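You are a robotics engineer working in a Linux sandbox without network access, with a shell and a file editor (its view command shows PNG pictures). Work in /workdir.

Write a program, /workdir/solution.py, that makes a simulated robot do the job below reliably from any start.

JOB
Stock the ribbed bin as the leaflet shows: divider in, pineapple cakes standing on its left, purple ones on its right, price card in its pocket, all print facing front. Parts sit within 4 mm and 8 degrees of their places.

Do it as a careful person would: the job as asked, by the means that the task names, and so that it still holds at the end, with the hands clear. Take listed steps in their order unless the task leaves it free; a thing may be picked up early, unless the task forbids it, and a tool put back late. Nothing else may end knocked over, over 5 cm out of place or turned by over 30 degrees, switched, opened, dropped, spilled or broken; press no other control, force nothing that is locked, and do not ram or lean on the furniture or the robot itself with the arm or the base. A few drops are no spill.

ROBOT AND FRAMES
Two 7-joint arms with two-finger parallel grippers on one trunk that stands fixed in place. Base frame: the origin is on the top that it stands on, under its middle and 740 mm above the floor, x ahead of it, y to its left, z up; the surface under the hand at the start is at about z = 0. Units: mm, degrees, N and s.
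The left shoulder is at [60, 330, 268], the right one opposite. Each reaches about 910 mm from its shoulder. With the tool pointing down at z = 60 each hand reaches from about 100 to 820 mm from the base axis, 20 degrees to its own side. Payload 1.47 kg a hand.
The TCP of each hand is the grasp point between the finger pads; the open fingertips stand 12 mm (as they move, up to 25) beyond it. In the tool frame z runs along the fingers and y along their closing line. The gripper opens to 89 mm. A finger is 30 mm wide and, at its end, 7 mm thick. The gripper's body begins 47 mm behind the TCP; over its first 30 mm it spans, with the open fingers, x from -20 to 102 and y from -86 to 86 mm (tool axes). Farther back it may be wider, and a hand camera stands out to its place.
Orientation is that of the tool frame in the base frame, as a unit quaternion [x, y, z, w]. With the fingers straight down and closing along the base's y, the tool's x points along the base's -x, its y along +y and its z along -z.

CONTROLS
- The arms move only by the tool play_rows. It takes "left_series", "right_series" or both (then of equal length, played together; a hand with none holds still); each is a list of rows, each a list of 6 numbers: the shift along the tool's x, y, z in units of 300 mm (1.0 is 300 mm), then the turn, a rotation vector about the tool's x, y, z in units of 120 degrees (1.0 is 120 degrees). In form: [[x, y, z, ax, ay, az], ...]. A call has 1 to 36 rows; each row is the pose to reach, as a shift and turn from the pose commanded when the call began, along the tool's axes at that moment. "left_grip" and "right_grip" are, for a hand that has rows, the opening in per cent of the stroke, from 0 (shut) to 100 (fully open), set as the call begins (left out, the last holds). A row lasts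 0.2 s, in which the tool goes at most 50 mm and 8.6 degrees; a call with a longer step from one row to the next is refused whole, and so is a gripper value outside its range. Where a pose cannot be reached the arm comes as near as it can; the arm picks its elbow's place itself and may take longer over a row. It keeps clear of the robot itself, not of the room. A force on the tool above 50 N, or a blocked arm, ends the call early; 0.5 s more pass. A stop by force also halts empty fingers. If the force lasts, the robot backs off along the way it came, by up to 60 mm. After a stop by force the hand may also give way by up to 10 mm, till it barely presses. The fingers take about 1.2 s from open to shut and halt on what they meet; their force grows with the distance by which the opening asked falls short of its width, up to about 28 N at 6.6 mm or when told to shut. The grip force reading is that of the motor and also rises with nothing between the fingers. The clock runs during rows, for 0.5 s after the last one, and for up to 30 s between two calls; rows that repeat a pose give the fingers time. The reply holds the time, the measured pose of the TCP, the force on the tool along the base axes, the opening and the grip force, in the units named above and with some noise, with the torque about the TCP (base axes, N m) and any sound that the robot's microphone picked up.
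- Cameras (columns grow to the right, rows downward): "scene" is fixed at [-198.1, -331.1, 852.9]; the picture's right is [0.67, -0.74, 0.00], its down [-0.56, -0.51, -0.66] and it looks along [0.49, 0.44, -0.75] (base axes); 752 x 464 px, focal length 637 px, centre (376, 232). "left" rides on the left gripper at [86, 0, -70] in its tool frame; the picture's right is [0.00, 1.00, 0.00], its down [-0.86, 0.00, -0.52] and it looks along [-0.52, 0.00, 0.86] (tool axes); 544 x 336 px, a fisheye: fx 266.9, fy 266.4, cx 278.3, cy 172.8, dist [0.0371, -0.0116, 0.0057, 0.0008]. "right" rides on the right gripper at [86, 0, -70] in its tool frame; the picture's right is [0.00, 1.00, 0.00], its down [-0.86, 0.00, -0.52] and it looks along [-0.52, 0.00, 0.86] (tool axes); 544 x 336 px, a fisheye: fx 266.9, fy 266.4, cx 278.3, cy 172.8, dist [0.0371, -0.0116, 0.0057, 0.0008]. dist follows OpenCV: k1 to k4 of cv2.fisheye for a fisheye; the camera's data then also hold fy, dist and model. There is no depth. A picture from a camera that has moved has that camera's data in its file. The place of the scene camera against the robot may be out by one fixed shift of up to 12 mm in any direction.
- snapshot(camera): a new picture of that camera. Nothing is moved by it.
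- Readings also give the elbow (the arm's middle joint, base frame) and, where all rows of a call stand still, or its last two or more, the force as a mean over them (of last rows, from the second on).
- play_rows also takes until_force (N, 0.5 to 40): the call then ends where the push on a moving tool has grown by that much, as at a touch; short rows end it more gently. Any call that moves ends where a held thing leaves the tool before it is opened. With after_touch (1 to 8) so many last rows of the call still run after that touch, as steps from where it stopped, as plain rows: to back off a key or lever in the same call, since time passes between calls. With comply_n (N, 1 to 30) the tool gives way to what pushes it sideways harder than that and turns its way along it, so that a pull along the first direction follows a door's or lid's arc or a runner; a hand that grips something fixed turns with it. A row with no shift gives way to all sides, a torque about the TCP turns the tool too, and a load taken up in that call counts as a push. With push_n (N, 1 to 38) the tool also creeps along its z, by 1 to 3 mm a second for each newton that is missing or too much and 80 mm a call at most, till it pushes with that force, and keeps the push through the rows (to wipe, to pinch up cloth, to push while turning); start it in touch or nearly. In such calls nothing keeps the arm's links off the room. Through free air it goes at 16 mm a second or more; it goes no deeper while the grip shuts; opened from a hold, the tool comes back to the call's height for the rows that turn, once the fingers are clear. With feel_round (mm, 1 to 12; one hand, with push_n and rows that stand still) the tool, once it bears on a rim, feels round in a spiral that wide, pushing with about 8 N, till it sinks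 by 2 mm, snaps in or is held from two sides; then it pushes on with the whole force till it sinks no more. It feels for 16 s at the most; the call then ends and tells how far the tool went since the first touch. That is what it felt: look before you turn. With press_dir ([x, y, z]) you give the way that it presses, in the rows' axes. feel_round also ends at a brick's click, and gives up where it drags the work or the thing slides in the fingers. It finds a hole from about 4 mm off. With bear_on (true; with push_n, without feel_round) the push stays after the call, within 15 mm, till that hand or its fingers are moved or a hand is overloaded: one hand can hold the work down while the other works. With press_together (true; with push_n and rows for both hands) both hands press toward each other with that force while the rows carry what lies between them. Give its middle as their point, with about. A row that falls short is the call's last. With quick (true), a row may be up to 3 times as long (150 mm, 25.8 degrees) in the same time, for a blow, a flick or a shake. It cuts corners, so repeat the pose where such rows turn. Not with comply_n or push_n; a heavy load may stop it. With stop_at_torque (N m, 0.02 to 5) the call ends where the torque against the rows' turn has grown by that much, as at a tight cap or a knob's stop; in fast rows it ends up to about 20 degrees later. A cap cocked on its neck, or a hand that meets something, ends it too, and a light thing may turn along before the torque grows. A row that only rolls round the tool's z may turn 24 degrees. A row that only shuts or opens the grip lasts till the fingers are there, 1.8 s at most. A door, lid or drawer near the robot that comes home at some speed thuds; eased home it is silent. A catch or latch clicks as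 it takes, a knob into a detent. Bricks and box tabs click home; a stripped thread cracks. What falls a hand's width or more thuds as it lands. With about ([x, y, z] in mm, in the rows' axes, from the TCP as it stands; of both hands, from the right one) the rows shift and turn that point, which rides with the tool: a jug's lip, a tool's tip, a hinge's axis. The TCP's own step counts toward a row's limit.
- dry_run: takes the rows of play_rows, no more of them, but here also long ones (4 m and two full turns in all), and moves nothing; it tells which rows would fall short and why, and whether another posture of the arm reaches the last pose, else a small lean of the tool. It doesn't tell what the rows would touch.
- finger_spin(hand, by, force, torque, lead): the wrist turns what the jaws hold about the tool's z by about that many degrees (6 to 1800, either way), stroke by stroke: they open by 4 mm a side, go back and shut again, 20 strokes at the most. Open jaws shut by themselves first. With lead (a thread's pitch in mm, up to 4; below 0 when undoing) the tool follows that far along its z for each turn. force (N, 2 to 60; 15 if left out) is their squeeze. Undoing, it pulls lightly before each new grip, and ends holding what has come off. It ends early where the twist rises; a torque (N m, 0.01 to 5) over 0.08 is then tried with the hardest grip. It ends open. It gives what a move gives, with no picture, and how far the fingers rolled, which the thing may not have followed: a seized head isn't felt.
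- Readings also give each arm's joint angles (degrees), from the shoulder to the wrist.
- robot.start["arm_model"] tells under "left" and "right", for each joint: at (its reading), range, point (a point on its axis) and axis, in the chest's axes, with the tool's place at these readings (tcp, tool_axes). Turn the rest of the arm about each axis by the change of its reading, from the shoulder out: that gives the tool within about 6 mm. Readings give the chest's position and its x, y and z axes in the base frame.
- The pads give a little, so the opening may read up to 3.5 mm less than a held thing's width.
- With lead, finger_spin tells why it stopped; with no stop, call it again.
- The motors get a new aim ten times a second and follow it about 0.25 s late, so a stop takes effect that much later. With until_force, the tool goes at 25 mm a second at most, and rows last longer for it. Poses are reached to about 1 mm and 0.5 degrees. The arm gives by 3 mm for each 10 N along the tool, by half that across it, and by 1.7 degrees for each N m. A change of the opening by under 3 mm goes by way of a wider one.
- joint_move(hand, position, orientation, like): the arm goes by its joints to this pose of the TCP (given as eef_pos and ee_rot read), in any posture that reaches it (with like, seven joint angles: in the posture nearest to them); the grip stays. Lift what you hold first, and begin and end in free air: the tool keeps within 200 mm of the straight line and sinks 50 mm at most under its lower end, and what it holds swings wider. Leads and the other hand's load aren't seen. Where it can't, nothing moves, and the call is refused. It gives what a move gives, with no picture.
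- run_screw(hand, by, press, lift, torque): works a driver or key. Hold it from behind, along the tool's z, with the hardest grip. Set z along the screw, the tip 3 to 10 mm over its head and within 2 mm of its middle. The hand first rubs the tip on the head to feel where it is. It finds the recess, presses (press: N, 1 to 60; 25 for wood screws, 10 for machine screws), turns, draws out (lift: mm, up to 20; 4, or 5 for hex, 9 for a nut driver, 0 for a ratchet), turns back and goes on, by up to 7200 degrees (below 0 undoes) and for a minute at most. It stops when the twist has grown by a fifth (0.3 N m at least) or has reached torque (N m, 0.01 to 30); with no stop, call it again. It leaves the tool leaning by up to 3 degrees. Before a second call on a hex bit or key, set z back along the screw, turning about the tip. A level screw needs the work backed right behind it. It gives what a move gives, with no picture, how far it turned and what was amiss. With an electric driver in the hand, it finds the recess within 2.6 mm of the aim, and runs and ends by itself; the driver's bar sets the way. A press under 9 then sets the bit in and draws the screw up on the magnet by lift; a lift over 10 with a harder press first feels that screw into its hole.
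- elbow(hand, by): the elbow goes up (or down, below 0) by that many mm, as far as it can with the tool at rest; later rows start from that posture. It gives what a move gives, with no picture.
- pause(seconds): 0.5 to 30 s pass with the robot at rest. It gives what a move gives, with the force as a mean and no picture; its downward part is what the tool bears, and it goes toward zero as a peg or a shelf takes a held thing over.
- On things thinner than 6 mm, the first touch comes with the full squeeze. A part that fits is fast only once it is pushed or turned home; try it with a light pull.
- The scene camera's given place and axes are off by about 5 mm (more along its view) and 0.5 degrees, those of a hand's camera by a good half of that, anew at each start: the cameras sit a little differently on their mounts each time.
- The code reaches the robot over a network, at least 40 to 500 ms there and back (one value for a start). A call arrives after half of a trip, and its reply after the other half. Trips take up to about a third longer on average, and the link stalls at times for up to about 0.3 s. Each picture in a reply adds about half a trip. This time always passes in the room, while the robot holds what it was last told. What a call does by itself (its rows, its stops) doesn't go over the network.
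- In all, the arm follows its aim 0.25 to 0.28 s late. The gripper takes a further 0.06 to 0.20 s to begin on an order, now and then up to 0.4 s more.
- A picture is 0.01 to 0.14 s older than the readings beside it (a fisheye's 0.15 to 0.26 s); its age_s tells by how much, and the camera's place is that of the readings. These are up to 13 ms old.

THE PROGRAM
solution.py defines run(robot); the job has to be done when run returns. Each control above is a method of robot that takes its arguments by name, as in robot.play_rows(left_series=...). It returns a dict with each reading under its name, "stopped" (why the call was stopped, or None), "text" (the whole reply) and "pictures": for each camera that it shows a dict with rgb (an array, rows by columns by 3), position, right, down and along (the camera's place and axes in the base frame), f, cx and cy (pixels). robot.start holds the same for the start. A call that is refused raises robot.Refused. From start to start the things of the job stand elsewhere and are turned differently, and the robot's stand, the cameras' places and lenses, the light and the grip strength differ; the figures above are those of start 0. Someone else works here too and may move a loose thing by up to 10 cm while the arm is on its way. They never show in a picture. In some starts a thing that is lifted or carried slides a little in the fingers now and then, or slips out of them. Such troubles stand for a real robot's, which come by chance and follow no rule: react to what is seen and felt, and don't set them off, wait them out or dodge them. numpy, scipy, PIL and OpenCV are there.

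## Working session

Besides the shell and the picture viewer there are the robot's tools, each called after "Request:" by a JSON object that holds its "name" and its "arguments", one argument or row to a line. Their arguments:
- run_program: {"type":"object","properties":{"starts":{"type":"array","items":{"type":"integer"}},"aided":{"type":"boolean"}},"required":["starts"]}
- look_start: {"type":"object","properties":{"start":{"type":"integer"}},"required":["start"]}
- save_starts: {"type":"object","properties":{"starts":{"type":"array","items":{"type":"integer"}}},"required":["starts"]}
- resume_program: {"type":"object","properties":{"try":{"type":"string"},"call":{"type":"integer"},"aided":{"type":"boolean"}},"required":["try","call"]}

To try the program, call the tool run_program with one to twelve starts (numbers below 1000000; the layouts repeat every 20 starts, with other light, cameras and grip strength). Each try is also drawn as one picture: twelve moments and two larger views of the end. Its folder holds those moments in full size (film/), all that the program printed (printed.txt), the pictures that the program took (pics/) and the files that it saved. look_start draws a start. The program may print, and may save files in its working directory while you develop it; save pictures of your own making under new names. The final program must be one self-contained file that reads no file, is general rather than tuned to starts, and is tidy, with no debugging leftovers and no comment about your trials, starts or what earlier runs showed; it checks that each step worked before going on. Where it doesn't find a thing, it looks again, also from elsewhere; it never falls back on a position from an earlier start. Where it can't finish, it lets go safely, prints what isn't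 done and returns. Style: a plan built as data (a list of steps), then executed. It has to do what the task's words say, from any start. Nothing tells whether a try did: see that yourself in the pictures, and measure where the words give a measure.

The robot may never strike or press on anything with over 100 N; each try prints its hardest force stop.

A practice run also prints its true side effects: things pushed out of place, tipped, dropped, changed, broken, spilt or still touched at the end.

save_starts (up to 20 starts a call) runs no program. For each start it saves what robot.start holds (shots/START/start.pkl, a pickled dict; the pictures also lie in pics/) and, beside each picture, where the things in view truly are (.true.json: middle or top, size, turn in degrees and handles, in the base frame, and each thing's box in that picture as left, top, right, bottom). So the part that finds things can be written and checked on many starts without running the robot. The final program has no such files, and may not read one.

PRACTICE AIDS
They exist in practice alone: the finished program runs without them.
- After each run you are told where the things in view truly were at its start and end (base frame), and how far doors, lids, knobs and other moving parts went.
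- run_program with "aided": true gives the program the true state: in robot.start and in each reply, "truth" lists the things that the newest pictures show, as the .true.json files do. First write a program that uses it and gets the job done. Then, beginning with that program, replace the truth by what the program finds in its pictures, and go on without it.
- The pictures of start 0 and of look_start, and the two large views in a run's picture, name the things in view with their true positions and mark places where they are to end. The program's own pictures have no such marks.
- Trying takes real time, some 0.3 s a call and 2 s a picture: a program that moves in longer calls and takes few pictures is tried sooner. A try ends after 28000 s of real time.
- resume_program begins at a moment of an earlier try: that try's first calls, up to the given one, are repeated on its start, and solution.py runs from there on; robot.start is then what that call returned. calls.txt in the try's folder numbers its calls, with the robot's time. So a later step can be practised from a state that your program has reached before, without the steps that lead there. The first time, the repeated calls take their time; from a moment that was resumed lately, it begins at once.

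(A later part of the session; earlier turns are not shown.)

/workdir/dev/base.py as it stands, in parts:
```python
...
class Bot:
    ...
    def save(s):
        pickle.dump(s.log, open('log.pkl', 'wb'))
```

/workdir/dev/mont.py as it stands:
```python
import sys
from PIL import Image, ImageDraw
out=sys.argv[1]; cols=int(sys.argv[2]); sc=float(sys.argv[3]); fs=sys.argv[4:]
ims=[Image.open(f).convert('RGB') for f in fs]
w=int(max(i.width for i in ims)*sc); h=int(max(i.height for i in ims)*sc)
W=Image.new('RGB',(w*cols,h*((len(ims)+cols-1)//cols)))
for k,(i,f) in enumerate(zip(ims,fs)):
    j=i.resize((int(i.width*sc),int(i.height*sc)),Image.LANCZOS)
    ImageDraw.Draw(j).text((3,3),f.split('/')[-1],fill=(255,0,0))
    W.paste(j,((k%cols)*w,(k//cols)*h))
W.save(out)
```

Request:
{"name": "run_program", "arguments": {
  "starts": [0]
}}

```text
start 0: the program ran to its end; ended at 95 s after 58 calls; force stops 0; side effects: none; picture: runs/004_start0/film.png
truly, at the start (base frame, mm): ribbed cake bin middle [260.0, 111.0, 53.0], turned -99.0 degrees; bin divider middle [285.0, 426.0, 52.0], turned -90.0 degrees; sleeved price card middle [285.0, -245.0, 37.0], turned -180.0 degrees; purple yam cake pack middle [197.0, 325.0, 45.0], turned -90.0 degrees; pineapple cake pack middle [241.0, 325.0, 45.0], turned -90.0 degrees; pineapple cake pack middle [285.0, 325.0, 45.0], turned 90.0 degrees; purple yam cake pack middle [329.0, 325.0, 45.0], turned -90.0 degrees; pineapple cake pack middle [373.0, 325.0, 45.0], turned -90.0 degrees; purple yam cake pack middle [197.0, -145.0, 45.0], turned 90.0 degrees; pineapple cake pack middle [241.0, -145.0, 45.0], turned -90.0 degrees; purple yam cake pack middle [285.0, -145.0, 45.0], turned -90.0 degrees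; pineapple cake pack middle [329.0, -145.0, 45.0], turned -90.0 degrees; purple yam cake pack middle [373.0, -145.0, 45.0], turned -90.0 degrees; cake display leaflet middle [526.0, 90.0, 133.0], turned -90.0 degrees; blue cake tray middle [285.0, -180.0, 23.0], turned -90.0 degrees
truly, at the end (base frame, mm): ribbed cake bin middle [260.0, 111.0, 53.0], turned -99.0 degrees; bin divider middle [285.0, 426.0, 52.0], turned -90.0 degrees; sleeved price card middle [285.0, -245.0, 37.0], turned -180.0 degrees; purple yam cake pack middle [197.0, 325.0, 45.0], turned -90.0 degrees; pineapple cake pack middle [241.0, 325.0, 45.0], turned -90.0 degrees; pineapple cake pack middle [285.0, 325.0, 45.0], turned 90.0 degrees; purple yam cake pack middle [329.0, 325.0, 45.0], turned -90.0 degrees; pineapple cake pack middle [373.0, 325.0, 45.0], turned -90.0 degrees; purple yam cake pack middle [197.0, -145.0, 45.0], turned 90.0 degrees; pineapple cake pack middle [241.0, -145.0, 45.0], turned -90.0 degrees; purple yam cake pack middle [285.0, -145.0, 45.0], turned -90.0 degrees; pineapple cake pack middle [329.0, -145.0, 45.0], turned -90.0 degrees; purple yam cake pack middle [373.0, -145.0, 45.0], turned -90.0 degrees; cake display leaflet middle [526.0, 90.0, 133.0], turned -90.0 degrees; brown cake tray middle [285.0, 360.0, 23.0], turned -90.0 degrees; blue cake tray middle [285.0, -180.0, 23.0], turned -90.0 degrees
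  right t 60.7 real 2.8 p [ 283.6 -241.8  138.5] err [-1.4  3.2 -1.5] [ 0.    0.   -0.08] F [0.69, 0.4, -0.71] gap 88.8 0.2 J [11.9, -43.3, 10.5, 167.7, 8.7, 55.4, -75.3] 
36 snap right real 1.8
37  right t 63.2 real 1.8 p [ 284.6 -244.2  109.8] err [-0.4  0.8 -0.2] [-0.03  0.12 -0.27] F [0.09, -0.11, 0.1] gap 88.8 0.0 J [7.1, -30.0, 29.0, 163.1, -3.6, 54.6, -56.0] 
38 snap right real 2.2
39  right t 67.5 real 4.2 p [ 284.9 -245.6  130. ] err [-0.1 -0.6  0. ] [ 0.11  0.   -0.  ] F [-0.29, 0.21, -0.25] gap 88.8 0.0 J [-5.8, -46.2, 29.0, 167.8, 24.7, 57.0, 1.1] 
40 snap right real 1.9
41  right t 70.0 real 2.1 p [ 284.4 -143.4  149.9] err [-0.6  1.6 -0.1] [0.11 0.   0.11] F [0.12, 0.41, 0.15] gap 88.8 0.0 J [-2.5, -39.1, 41.8, 156.8, 29.8, 58.2, 15.4] 
42 snap right real 2.3
43  right t 73.8 real 3.6 p [ 267.4 -144.8  149.6] err [-0.1  0.2 -0.4] [0.16 0.   0.16] F [-0.3, 0.2, 0.2] gap 88.8 0.0 J [18.7, -36.1, 23.4, 160.2, 16.8, 54.8, -62.0] 
44  right t 77.5 real 3.8 p [ 249.5 -145.7  150.4] err [-0.5 -0.7  0.4] [0.23 0.11 0.  ] F [-0.52, -0.21, -0.17] gap 88.8 0.0 J [38.9, -37.4, 5.3, 162.7, 4.2, 54.5, -139.3] 
45 snap right real 3.1
46  right t 80.0 real 1.6 p [ 199.5 -144.7  129.7] err [-0.5  0.3 -0.3] [-0.15  0.08  0.21] F [-0.55, -0.06, -0.26] gap 88.8 0.1 J [49.9, -58.9, 25.4, 178.7, 4.6, 49.0, -117.7] 
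47 snap right real 1.9
48  right t 82.1 real 1.4 p [ 199.7 -100.2  222.2] err [-0.3 -0.2  2.2] [ 0.    0.   -0.18] F [1.0, -0.4, 0.4] gap 88.8 0.1 J [42.6, -42.6, 13.6, 152.7, 9.8, 69.3, -121.6] 
49  right t 84.6 real 2.0 p [260.7 109.9 260.3] err [ 0.7 -1.1  0.3] [ 0.    0.   -0.06] F [0.35, 0.5, -0.08] gap 88.8 0.0 J [41.2, 1.7, 24.6, 109.8, -0.7, 68.7, -104.8] 
50 snap right real 2.5
51  right t 87.3 real 2.5 p [159.6 125.7 149.9] err [-1.6 -0.9 -0.1] [ 0.    0.   -0.06] F [-0.21, 0.32, -0.24] gap 88.8 0.1 J [47.6, 5.6, 30.6, 124.7, -3.7, 50.4, -90.4] 
52 snap right real 1.9
53  right t 89.5 real 1.7 p [139.9 129.3 110.4] err [-1.6 -0.5  0.4] [ 0.    0.   -0.06] F [-0.14, 0.54, -0.58] gap 88.8 0.1 J [49.6, 10.2, 31.1, 127.1, -7.5, 44.4, -85.2] 
54 snap right real 1.9
55  right t 91.8 real 2.0 p [200.2 120.9 161.8] err [-0.5  0.5  1.8] [ 0.    0.   -0.06] F [-0.01, -0.18, 0.4] gap 88.8 0.1 J [44.1, 5.6, 29.2, 122.6, -3.4, 52.6, -95.6] 
56 snap right real 1.9
57  right t 94.4 real 2.2 p [327.8  99.8 139.2] err [-1.3 -0.2 -0.8] [ 0.    0.   -0.06] F [0.3, -0.34, -0.15] gap 88.8 0.0 J [36.1, 13.9, 23.2, 116.3, -6.9, 51.1, -107.8] 
58 snap right real 2.1
```

```bash
cd /workdir; grep -v snap runs/004_start0/printed.txt | head -20 | cut -c1-200; P=runs/004_start0/pics; ls $P/*.png | tr '\n' ' '; F=($(ls $P/*.png | tail -n +4)); python3 dev/mont.py v/a.png 3 1 ${F[@]:0:15};  python3 dev/mont.py v/b.png 3 1 ${F[@]:15:12}
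```

```text
1  right t 3.2 real 3.5 p [ 299.1 -331.4  299.4] err [-0.9 -1.4 -0.6] [ 0.08 -0.08 -0.08] F [-0.2, -0.5, -0.5] gap 88.8 0.0 J [3.8, -48.8, -2.8, 144.1, -2.0, 84.6, -87.7] 
2  left t 6.5 real 3.5 p [300.4 450.2 300.4] err [0.4 0.2 0.4] [ 0.24  0.08 -0.16] F [0.4, 0.4, -0.4] gap 88.9 0.0 J [-57.1, -46.1, 21.1, 140.0, 14.8, 84.2, 46.2] 
3  left t 8.8 real 3.3 p [284.5 327.1 181.1] err [-0.5  2.1  1.1] [ 0.24  0.08 -0.  ] F [0.08, -0.33, -0.04] gap 88.9 0.1 J [-41.2, -63.3, 36.6, 162.5, 32.9, 77.7, 59.4] 
5  left t 11.1 real 2.4 p [285.4 325.4 121.5] err [0.4 0.4 1.5] [ 0.24  0.08 -0.  ] F [0.33, -0.02, -0.29] gap 88.9 0.0 J [-39.4, -58.5, 45.2, 169.3, 41.1, 66.3, 58.9] 
7  left t 13.6 real 1.7 p [286.  380.3 140.1] err [1.  0.3 0.1] [ 0.03  0.2  -0.21] F [0.23, 0.13, 0.25] gap 88.9 0.1 J [-42.0, -65.7, 53.2, 169.3, 31.0, 62.7, 64.2] 
9  left t 15.7 real 1.7 p [285.8 330.7 199.4] err [ 0.8  0.7 -0.6] [ 0.16  0.   -0.16] F [1.3, 0.1, -0.2] gap 88.9 0.1 J [-42.8, -63.3, 34.6, 159.8, 30.9, 80.3, 58.4] 
10  left t 18.2 real 2.2 p [258.3 110.6 258.8] err [-1.7 -0.4 -1.2] [0.01 0.16 0.24] F [0.13, -0.5, 0.29] gap 88.9 0.1 J [-29.5, -69.3, 48.6, 139.0, 45.1, 98.2, 81.4] 
12  left t 20.7 real 1.9 p [258.6 111.7 150.3] err [-1.4  0.7  0.3] [0.01 0.16 0.24] F [0.24, -0.19, -0.59] gap 88.9 0.2 J [-26.7, -72.7, 63.3, 151.8, 58.7, 86.8, 79.5] 
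14  left t 23.2 real 1.6 p [151.4 128.9 131.6] err [0.  0.7 1.6] [0.01 0.16 0.24] F [-1.0, 0.27, -0.04] gap 88.9 0.1 J [0.8, -89.0, 58.8, 165.4, 59.5, 96.7, 94.6] 
16  left t 26.4 real 2.8 p [359.9  93.4 129.7] err [ 1.1 -2.  -0.3] [0.01 0.16 0.24] F [0.74, -0.54, -0.09] gap 88.9 0.1 J [-50.8, -64.4, 77.0, 137.7, 63.3, 79.6, 72.2] 
18  left t 30.6 real 4.7 p [260.8 110.6 261.1] err [ 0.8 -0.4  1.1] [-0.11  0.01 -0.06] F [-0.12, 0.05, 0.06] gap 88.9 0.0 J [-18.4, -58.4, 45.5, 140.1, 37.5, 88.8, -0.2] 
20  left t 33.2 real 2.0 p [201.2 119.9 140.5] err [ 0.5 -0.5  0.5] [-0.11  0.01  0.05] F [-0.07, -0.11, -0.64] gap 88.9 0.1 J [-4.3, -68.9, 56.8, 161.0, 52.5, 79.9, 2.8] 
22  left t 37.2 real 2.9 p [151.8 128.5 100.7] err [0.4 0.3 0.7] [0.08 0.12 0.04] F [0.08, 0.17, 0.07] gap 88.9 0.0 J [85.8, -52.2, -7.7, 180.9, -33.7, 49.6, 93.8] 
24  left t 41.4 real 2.7 p [260.9 111.1 259.8] err [ 0.9  0.1 -0.2] [0.01 0.16 0.08] F [0.17, 0.09, 0.14] gap 88.9 0.1 J [109.8, -55.6, -44.2, 140.6, -35.1, 86.5, -15.3] 
26  left t 44.2 real 2.0 p [143.4 130.6 131.6] err [1.9 0.8 1.6] [0.01 0.16 0.08] F [-0.63, -0.4, -0.37] gap 88.9 0.0 J [106.4, -62.3, -42.1, 169.8, -39.1, 70.0, 0.2] 
28  left t 47.6 real 3.2 p [286.5 380.3 179.2] err [ 1.5  0.3 -0.8] [ 0.08  0.24 -0.08] F [0.41, 0.49, -0.08] gap 88.9 0.1 J [66.4, -96.2, -51.8, 156.7, -56.1, 110.3, -43.1] 
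30  left t 52.0 real 4.0 p [286.  399.5 200.3] err [ 1.  -0.5  0.3] [-0.    0.23 -0.11] F [0.25, -0.1, -0.1] gap 88.9 0.1 J [49.4, -78.6, -47.2, 155.5, -46.1, 95.7, 31.5] 
32  left t 54.5 real 1.9 p [200.7 423.4 131. ] err [ 0.7 -2.6  1. ] [-0.    0.23 -0.23] F [-0.87, 0.02, -0.67] gap 88.9 0.1 J [23.6, -101.3, -52.2, 173.1, -53.5, 105.7, 17.8] 
34  left t 58.4 real 4.3 p [299.7 499.8 299.7] err [-0.3 -0.2 -0.3] [-0.08  0.24  0.16] F [0.9, 0.9, 0.1] gap 88.9 0.1 J [28.7, -55.5, -40.9, 134.8, -32.7, 92.7, 91.1] 
35  right t 60.7 real 2.8 p [ 283.6 -241.8  138.5] err [-1.4  3.2 -1.5] [ 0.    0.   -0.08] F [0.69, 0.4, -0.71] gap 88.8 0.2 J [11.9, -43.3, 10.5, 167.7, 8.7, 55.4, -75.3] 
runs/004_start0/pics/000_left.png runs/004_start0/pics/000_right.png runs/004_start0/pics/000_scene.png runs/004_start0/pics/005_left.png runs/004_start0/pics/007_left.png runs/004_start0/pics/010_left.png runs/004_start0/pics/013_left.png runs/004_start0/pics/016_left.png runs/004_start0/pics/018_left.png runs/004_start0/pics/021_left.png runs/004_start0/pics/024_left.png runs/004_start0/pics/026_left.png runs/004_start0/pics/029_left.png runs/004_start0/pics/031_left.png runs/004_start0/pics/034_left.png runs/004_start0/pics/036_left.png runs/004_start0/pics/039_left.png runs/004_start0/pics/041_left.png runs/004_start0/pics/045_right.png runs/004_start0/pics/047_right.png runs/004_start0/pics/050_right.png runs/004_start0/pics/053_right.png runs/004_start0/pics/057_right.png runs/004_start0/pics/059_right.png runs/004_start0/pics/063_right.png runs/004_start0/pics/065_right.png runs/004_start0/pics/067_right.png runs/004_start0/pics/070_right.png runs/004_start0/pics/072_right.png 
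```

View /workdir/v/a.png

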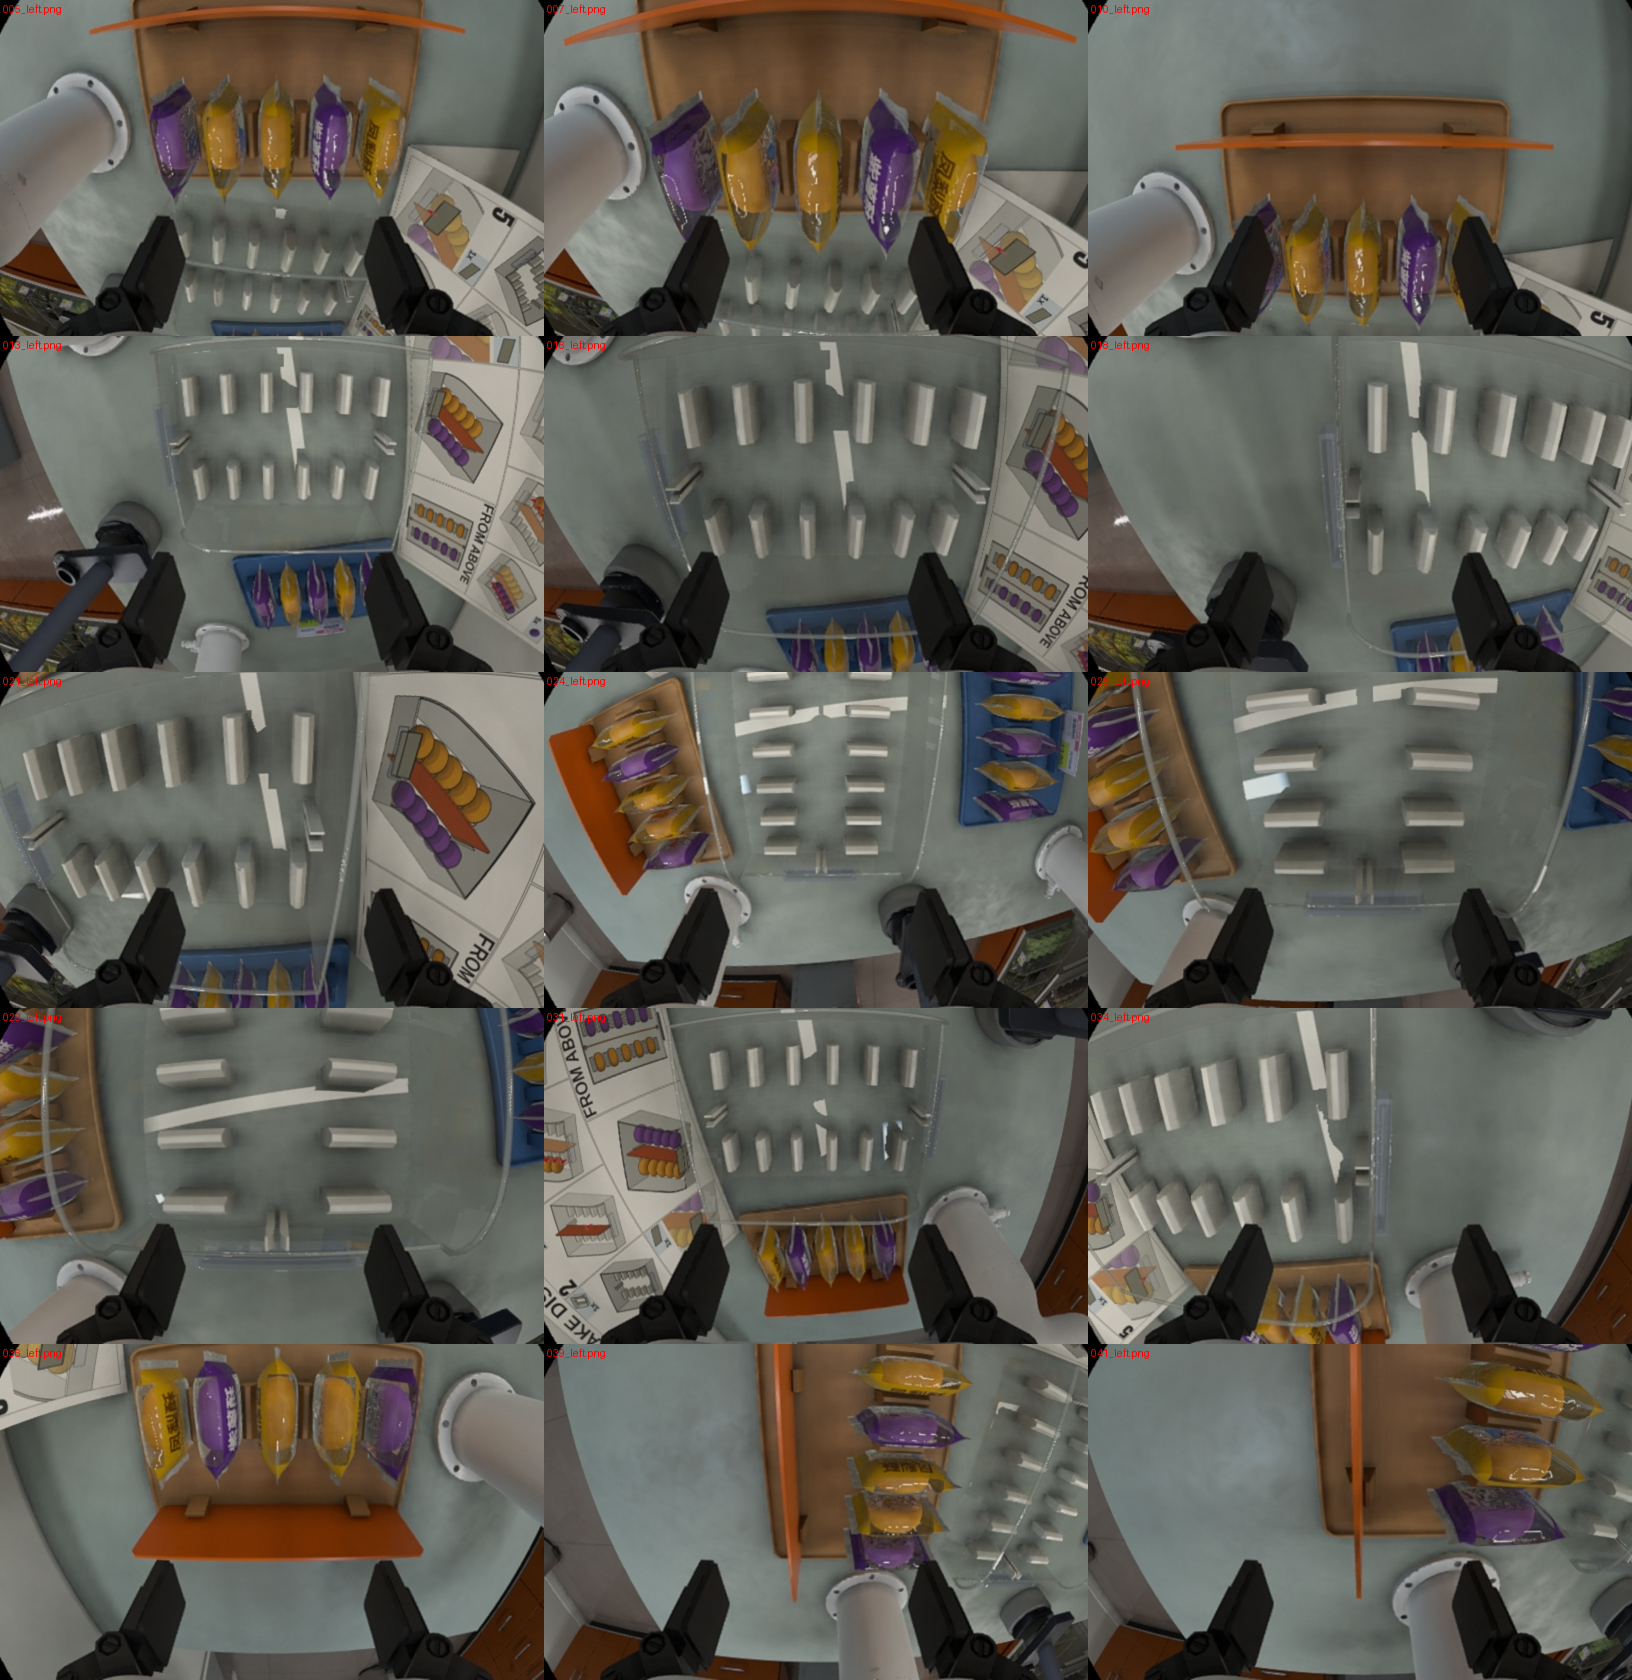

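View /workdir/v/b.png

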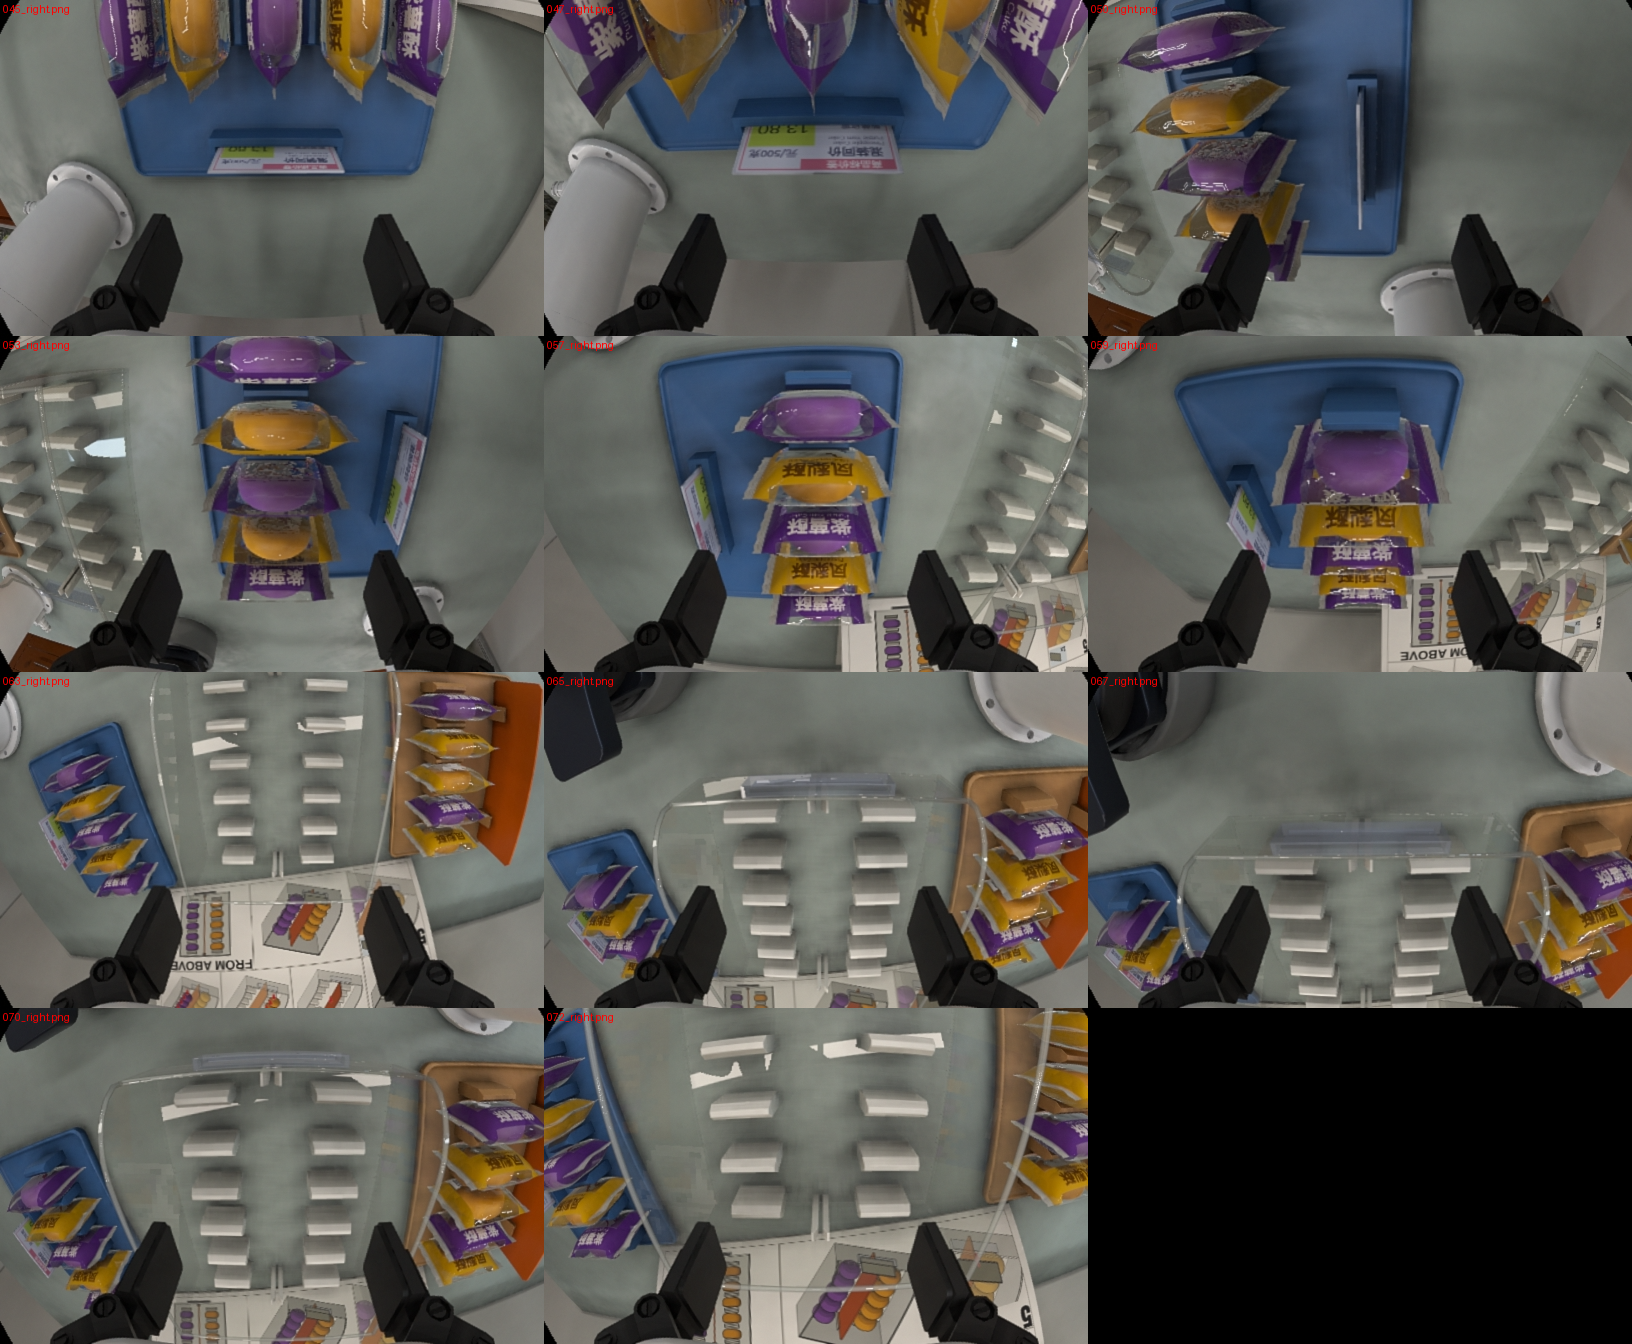

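```bash
cd /workdir; cat > dev/crop.py <<'EOF'
import sys, numpy as np
from PIL import Image, ImageDraw, ImageOps
# crop.py out cols scale  file:x0,y0,w,h ...
out=sys.argv[1]; cols=int(sys.argv[2]); sc=float(sys.argv[3]); ims=[]
for a in sys.argv[4:]:
    f,b=a.split(':'); x,y,w,h=map(int,b.split(','))
    i=Image.open(f).convert('RGB').crop((x,y,x+w,y+h))
    A=np.asarray(i).astype(float); lo,hi=np.percentile(A,[0.5,99.5]); i=Image.fromarray(np.clip((A-lo)/(hi-lo)*255,0,255).astype('uint8'))
    i=i.resize((int(w*sc),int(h*sc)),Image.BICUBIC)
    ImageDraw.Draw(i).text((3,3),a.split('/')[-1],fill=(255,0,0)); ims.append(i)
w=max(i.width for i in ims); h=max(i.height for i in ims)
W=Image.new('RGB',(w*cols,h*((len(ims)+cols-1)//cols)))
for k,j in enumerate(ims): W.paste(j,((k%cols)*w,(k//cols)*h))
W.save(out)
EOF
P=runs/004_start0/pics; python3 dev/crop.py v/a.png 2 4 $P/018_left.png:190,85,190,150 $P/034_left.png:200,85,190,150 $P/070_right.png:180,20,190,150 $P/029_left.png:180,160,190,150 $P/021_left.png:220,30,190,150 $P/072_right.png:180,120,190,150
```

```text
(no output)
```

View /workdir/v/a.png

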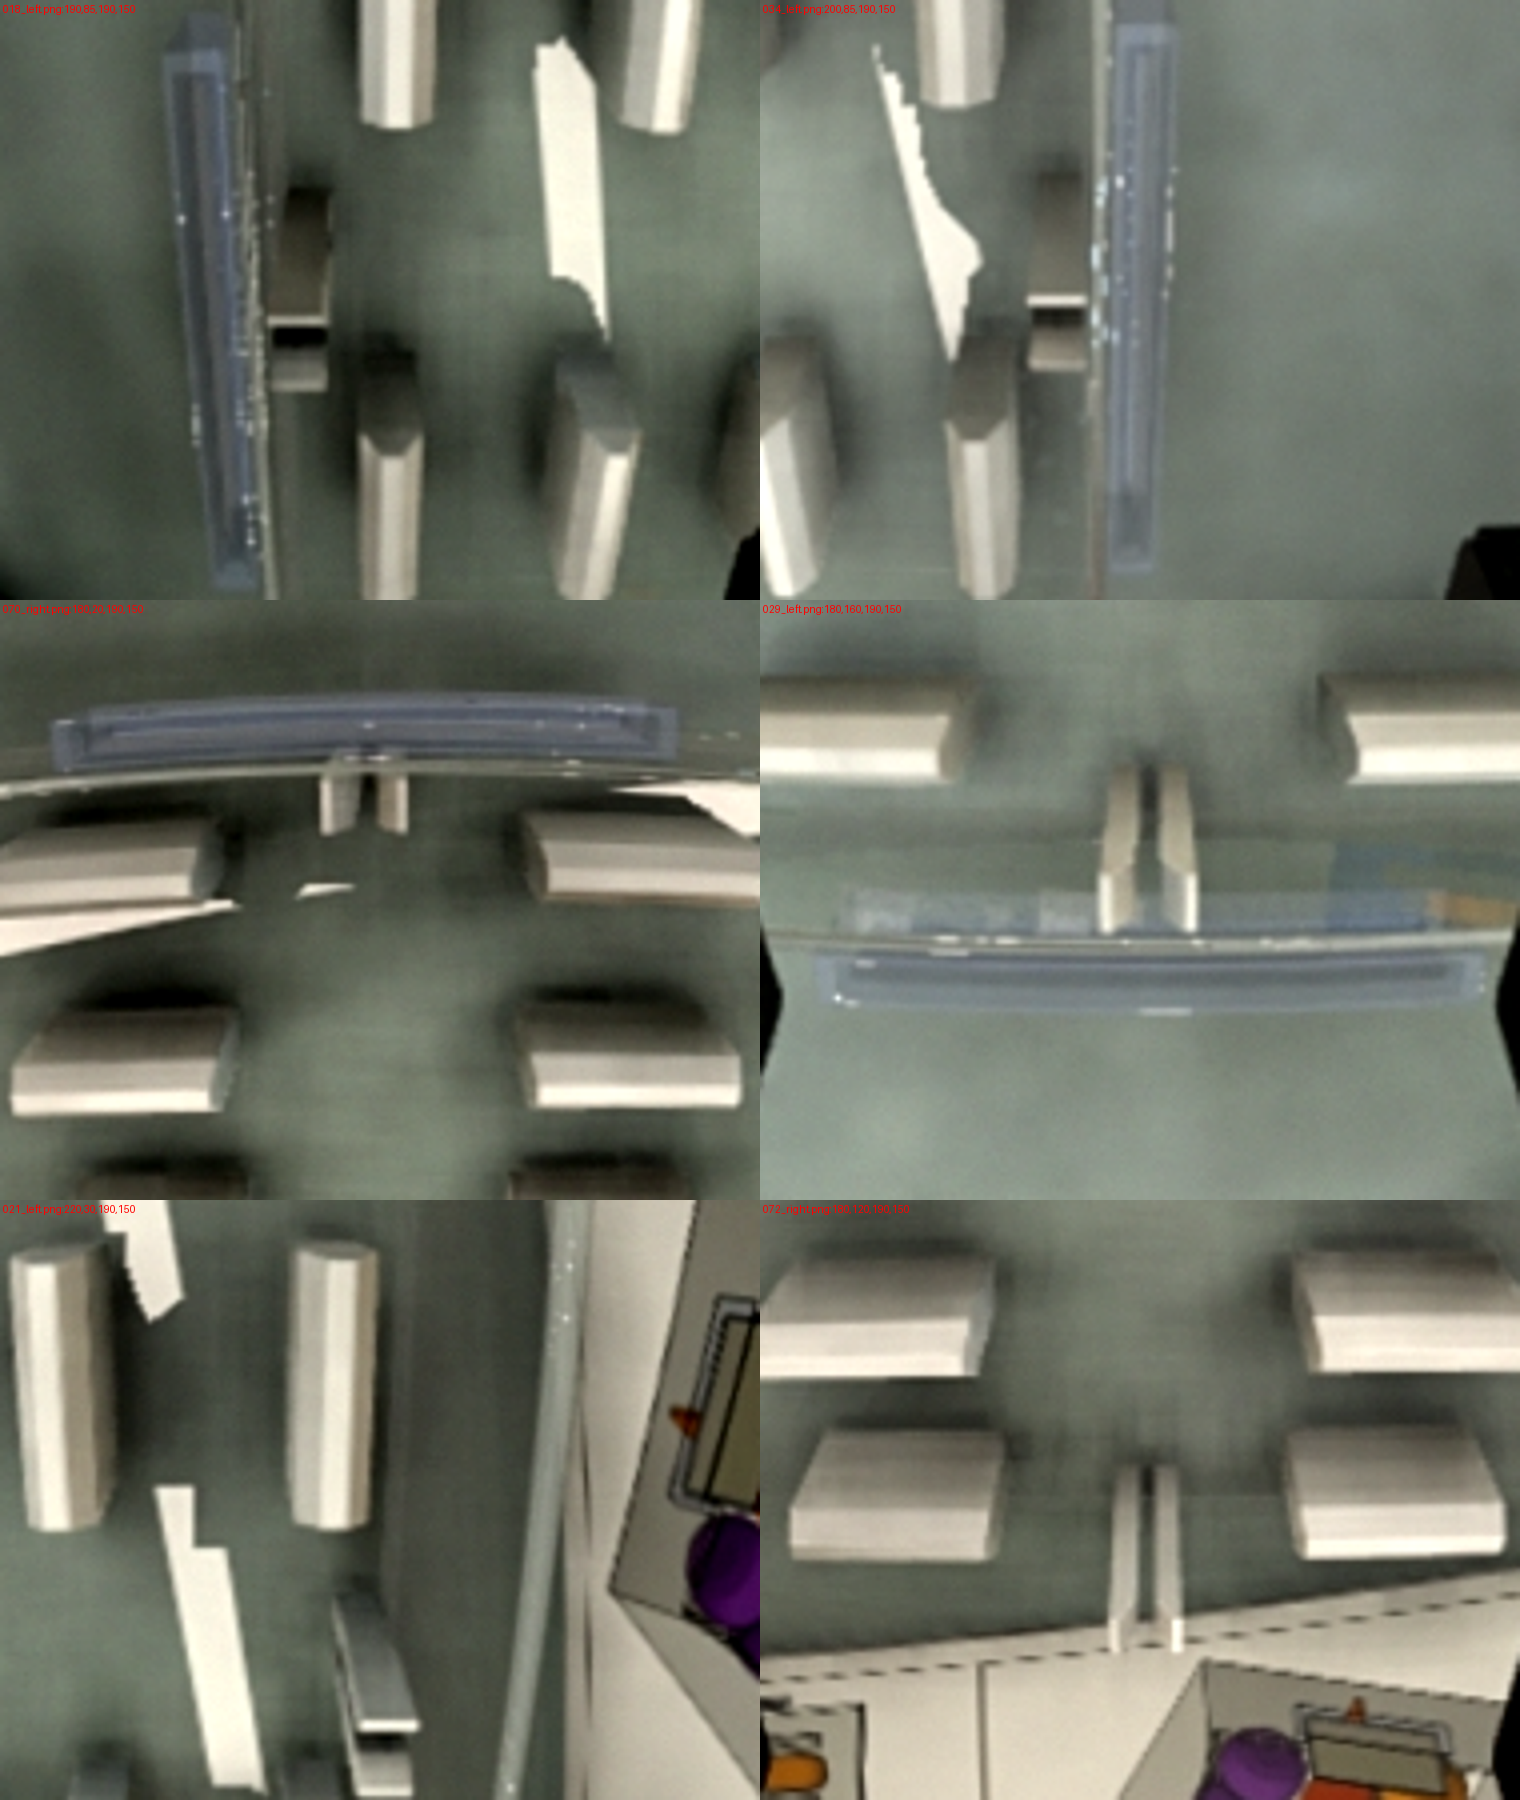

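```bash
cd /workdir; cat > dev/vis.py <<'EOF'
import numpy as np, cv2, pickle
from scipy.spatial.transform import Rotation as Rot
from scipy.spatial import ConvexHull
from scipy.ndimage import map_coordinates
from scipy.optimize import least_squares
def rz(d): return Rot.from_euler('z', d, degrees=True).as_matrix()
class Cam:
    def __init__(s, p, d=None):
        s.p = p; s.rgb = p['rgb']
        R = np.array([p['right'], p['down'], p['along']], float).T
        u, _, v = np.linalg.svd(R); s.R0 = u @ v; s.c0 = np.array(p['position'], float)
        s.set(np.zeros(6) if d is None else d)
    def set(s, d):
        s.c = s.c0 + s.R0 @ d[:3]; s.R = s.R0 @ Rot.from_rotvec(d[3:], degrees=True).as_matrix(); return s
    def proj(s, P):
        q = (np.asarray(P, float) - s.c) @ s.R; p = s.p
        if 'dist' not in p:
            return np.stack([p['f'] * q[..., 0] / q[..., 2] + p['cx'], p['f'] * q[..., 1] / q[..., 2] + p['cy']], -1)
        r = np.hypot(q[..., 0], q[..., 1]) + 1e-9; t = np.arctan2(r, q[..., 2]); k = p['dist']; t2 = t * t
        g = t * (1 + t2 * (k[0] + t2 * (k[1] + t2 * (k[2] + t2 * k[3])))) / r
        return np.stack([p['f'] * g * q[..., 0] + p['cx'], p['fy'] * g * q[..., 1] + p['cy']], -1)
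    def ray(s, uv):
        uv = np.asarray(uv, float); p = s.p
        x = (uv[..., 0] - p['cx']) / p['f']; y = (uv[..., 1] - p['cy']) / p.get('fy', p['f'])
        if 'dist' not in p:
            d = np.stack([x, y, np.ones_like(x)], -1); return d / np.linalg.norm(d, axis=-1, keepdims=True) @ s.R.T
        td = np.hypot(x, y) + 1e-12; t = td.copy(); k = p['dist']
        for _ in range(8):
            t2 = t * t; t = td / (1 + t2 * (k[0] + t2 * (k[1] + t2 * (k[2] + t2 * k[3]))))
        return np.stack([np.sin(t) * x / td, np.sin(t) * y / td, np.cos(t)], -1) @ s.R.T
    def plane(s, uv, z):
        d = s.ray(uv); return s.c + d * ((z - s.c[2]) / d[..., 2])[..., None]
    def sample(s, P, img=None):
        uv = s.proj(P).astype(np.float32)
        return cv2.remap(s.rgb if img is None else img, uv[..., 0], uv[..., 1], cv2.INTER_CUBIC)
def load(run):
    L = pickle.load(open(f'/workdir/runs/{run}/log.pkl', 'rb')); out = {}
    for i, (tag, rep, last) in enumerate(L):
        for c, p in rep.get('pictures', {}).items(): out[i + 1] = (c, p, last, tag, rep.get('truth'))
    return out
def draw(cam, segs, sc=3, box=None, col=(255, 0, 0)):
    im = cv2.resize(cam.rgb, None, fx=sc, fy=sc, interpolation=cv2.INTER_CUBIC)
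    for a, b in segs:
        P = np.linspace(a, b, 12); uv = (cam.proj(P) + 0.5) * sc - 0.5
        cv2.polylines(im, [np.round(uv * 16).astype(np.int32)], False, col, 1, cv2.LINE_AA, 4)
    if box: im = im[box[1] * sc:(box[1] + box[3]) * sc, box[0] * sc:(box[0] + box[2]) * sc]
    return im
def save(f, im): cv2.imwrite('/workdir/v/' + f, np.ascontiguousarray(im[..., ::-1]))
EOF
cat > dev/t1.py <<'EOF'
from vis import *
D = load('004_start0')
print({k:(v[0], np.round(v[1]['position'])) for k,v in D.items()})
C=np.array([260,111,0.]); B=rz(-9)
# triangulate a few hand-picked points
def tri(obs):
    A=np.zeros((3,3)); b=np.zeros(3)
    for k,uv in obs:
        c=Cam(D[k][1]); d=c.ray(uv); M=np.eye(3)-np.outer(d,d); A+=M; b+=M@c.c
    return B.T@(np.linalg.solve(A,b)-C)
ims=[]
for k in [11,13,15,17,21,25,27,52,56]:
    c=Cam(D[k][1]); x,y=np.meshgrid(np.arange(-150,150,.6),np.arange(110,-110,-.6))
    P=C+np.stack([x,y,x*0+36],-1)@B.T
    im=c.sample(P).copy()
    for gx in range(-150,151,50): cv2.line(im,(int((gx+150)/.6),0),(int((gx+150)/.6),400),(255,0,0),1)
    for gy in range(-100,101,50): cv2.line(im,(0,int((110-gy)/.6)),(500,int((110-gy)/.6)),(255,0,0),1)
    ims.append(im)
save('a.png',np.vstack([np.hstack(ims[i:i+3]) for i in (0,3,6)]))
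EOF
cd dev; python3 t1.py
```

```text
{4: ('left', array([284., 413., 250.])), 6: ('left', array([285., 411., 191.])), 8: ('left', array([286., 438., 235.])), 11: ('left', array([272., 196., 328.])), 13: ('left', array([272., 197., 220.])), 15: ('left', array([165., 214., 201.])), 17: ('left', array([373., 179., 199.])), 19: ('left', array([346.,  97., 330.])), 21: ('left', array([286., 106., 210.])), 23: ('left', array([208., 120., 195.])), 25: ('left', array([247.,  26., 329.])), 27: ('left', array([130.,  45., 201.])), 29: ('left', array([286., 294., 248.])), 31: ('left', array([372., 399., 269.])), 33: ('left', array([287., 423., 200.])), 36: ('right', array([ 284., -155.,  209.])), 38: ('right', array([ 286., -139.,  146.])), 40: ('right', array([ 371., -246.,  200.])), 42: ('right', array([ 371., -144.,  220.])), 45: ('right', array([ 164., -146.,  221.])), 47: ('right', array([  95., -145.,  166.])), 50: ('right', array([176., 124., 331.])), 52: ('right', array([ 75., 140., 220.])), 54: ('right', array([ 55., 143., 181.])), 56: ('right', array([115., 135., 232.])), 58: ('right', array([242., 114., 210.]))}
```

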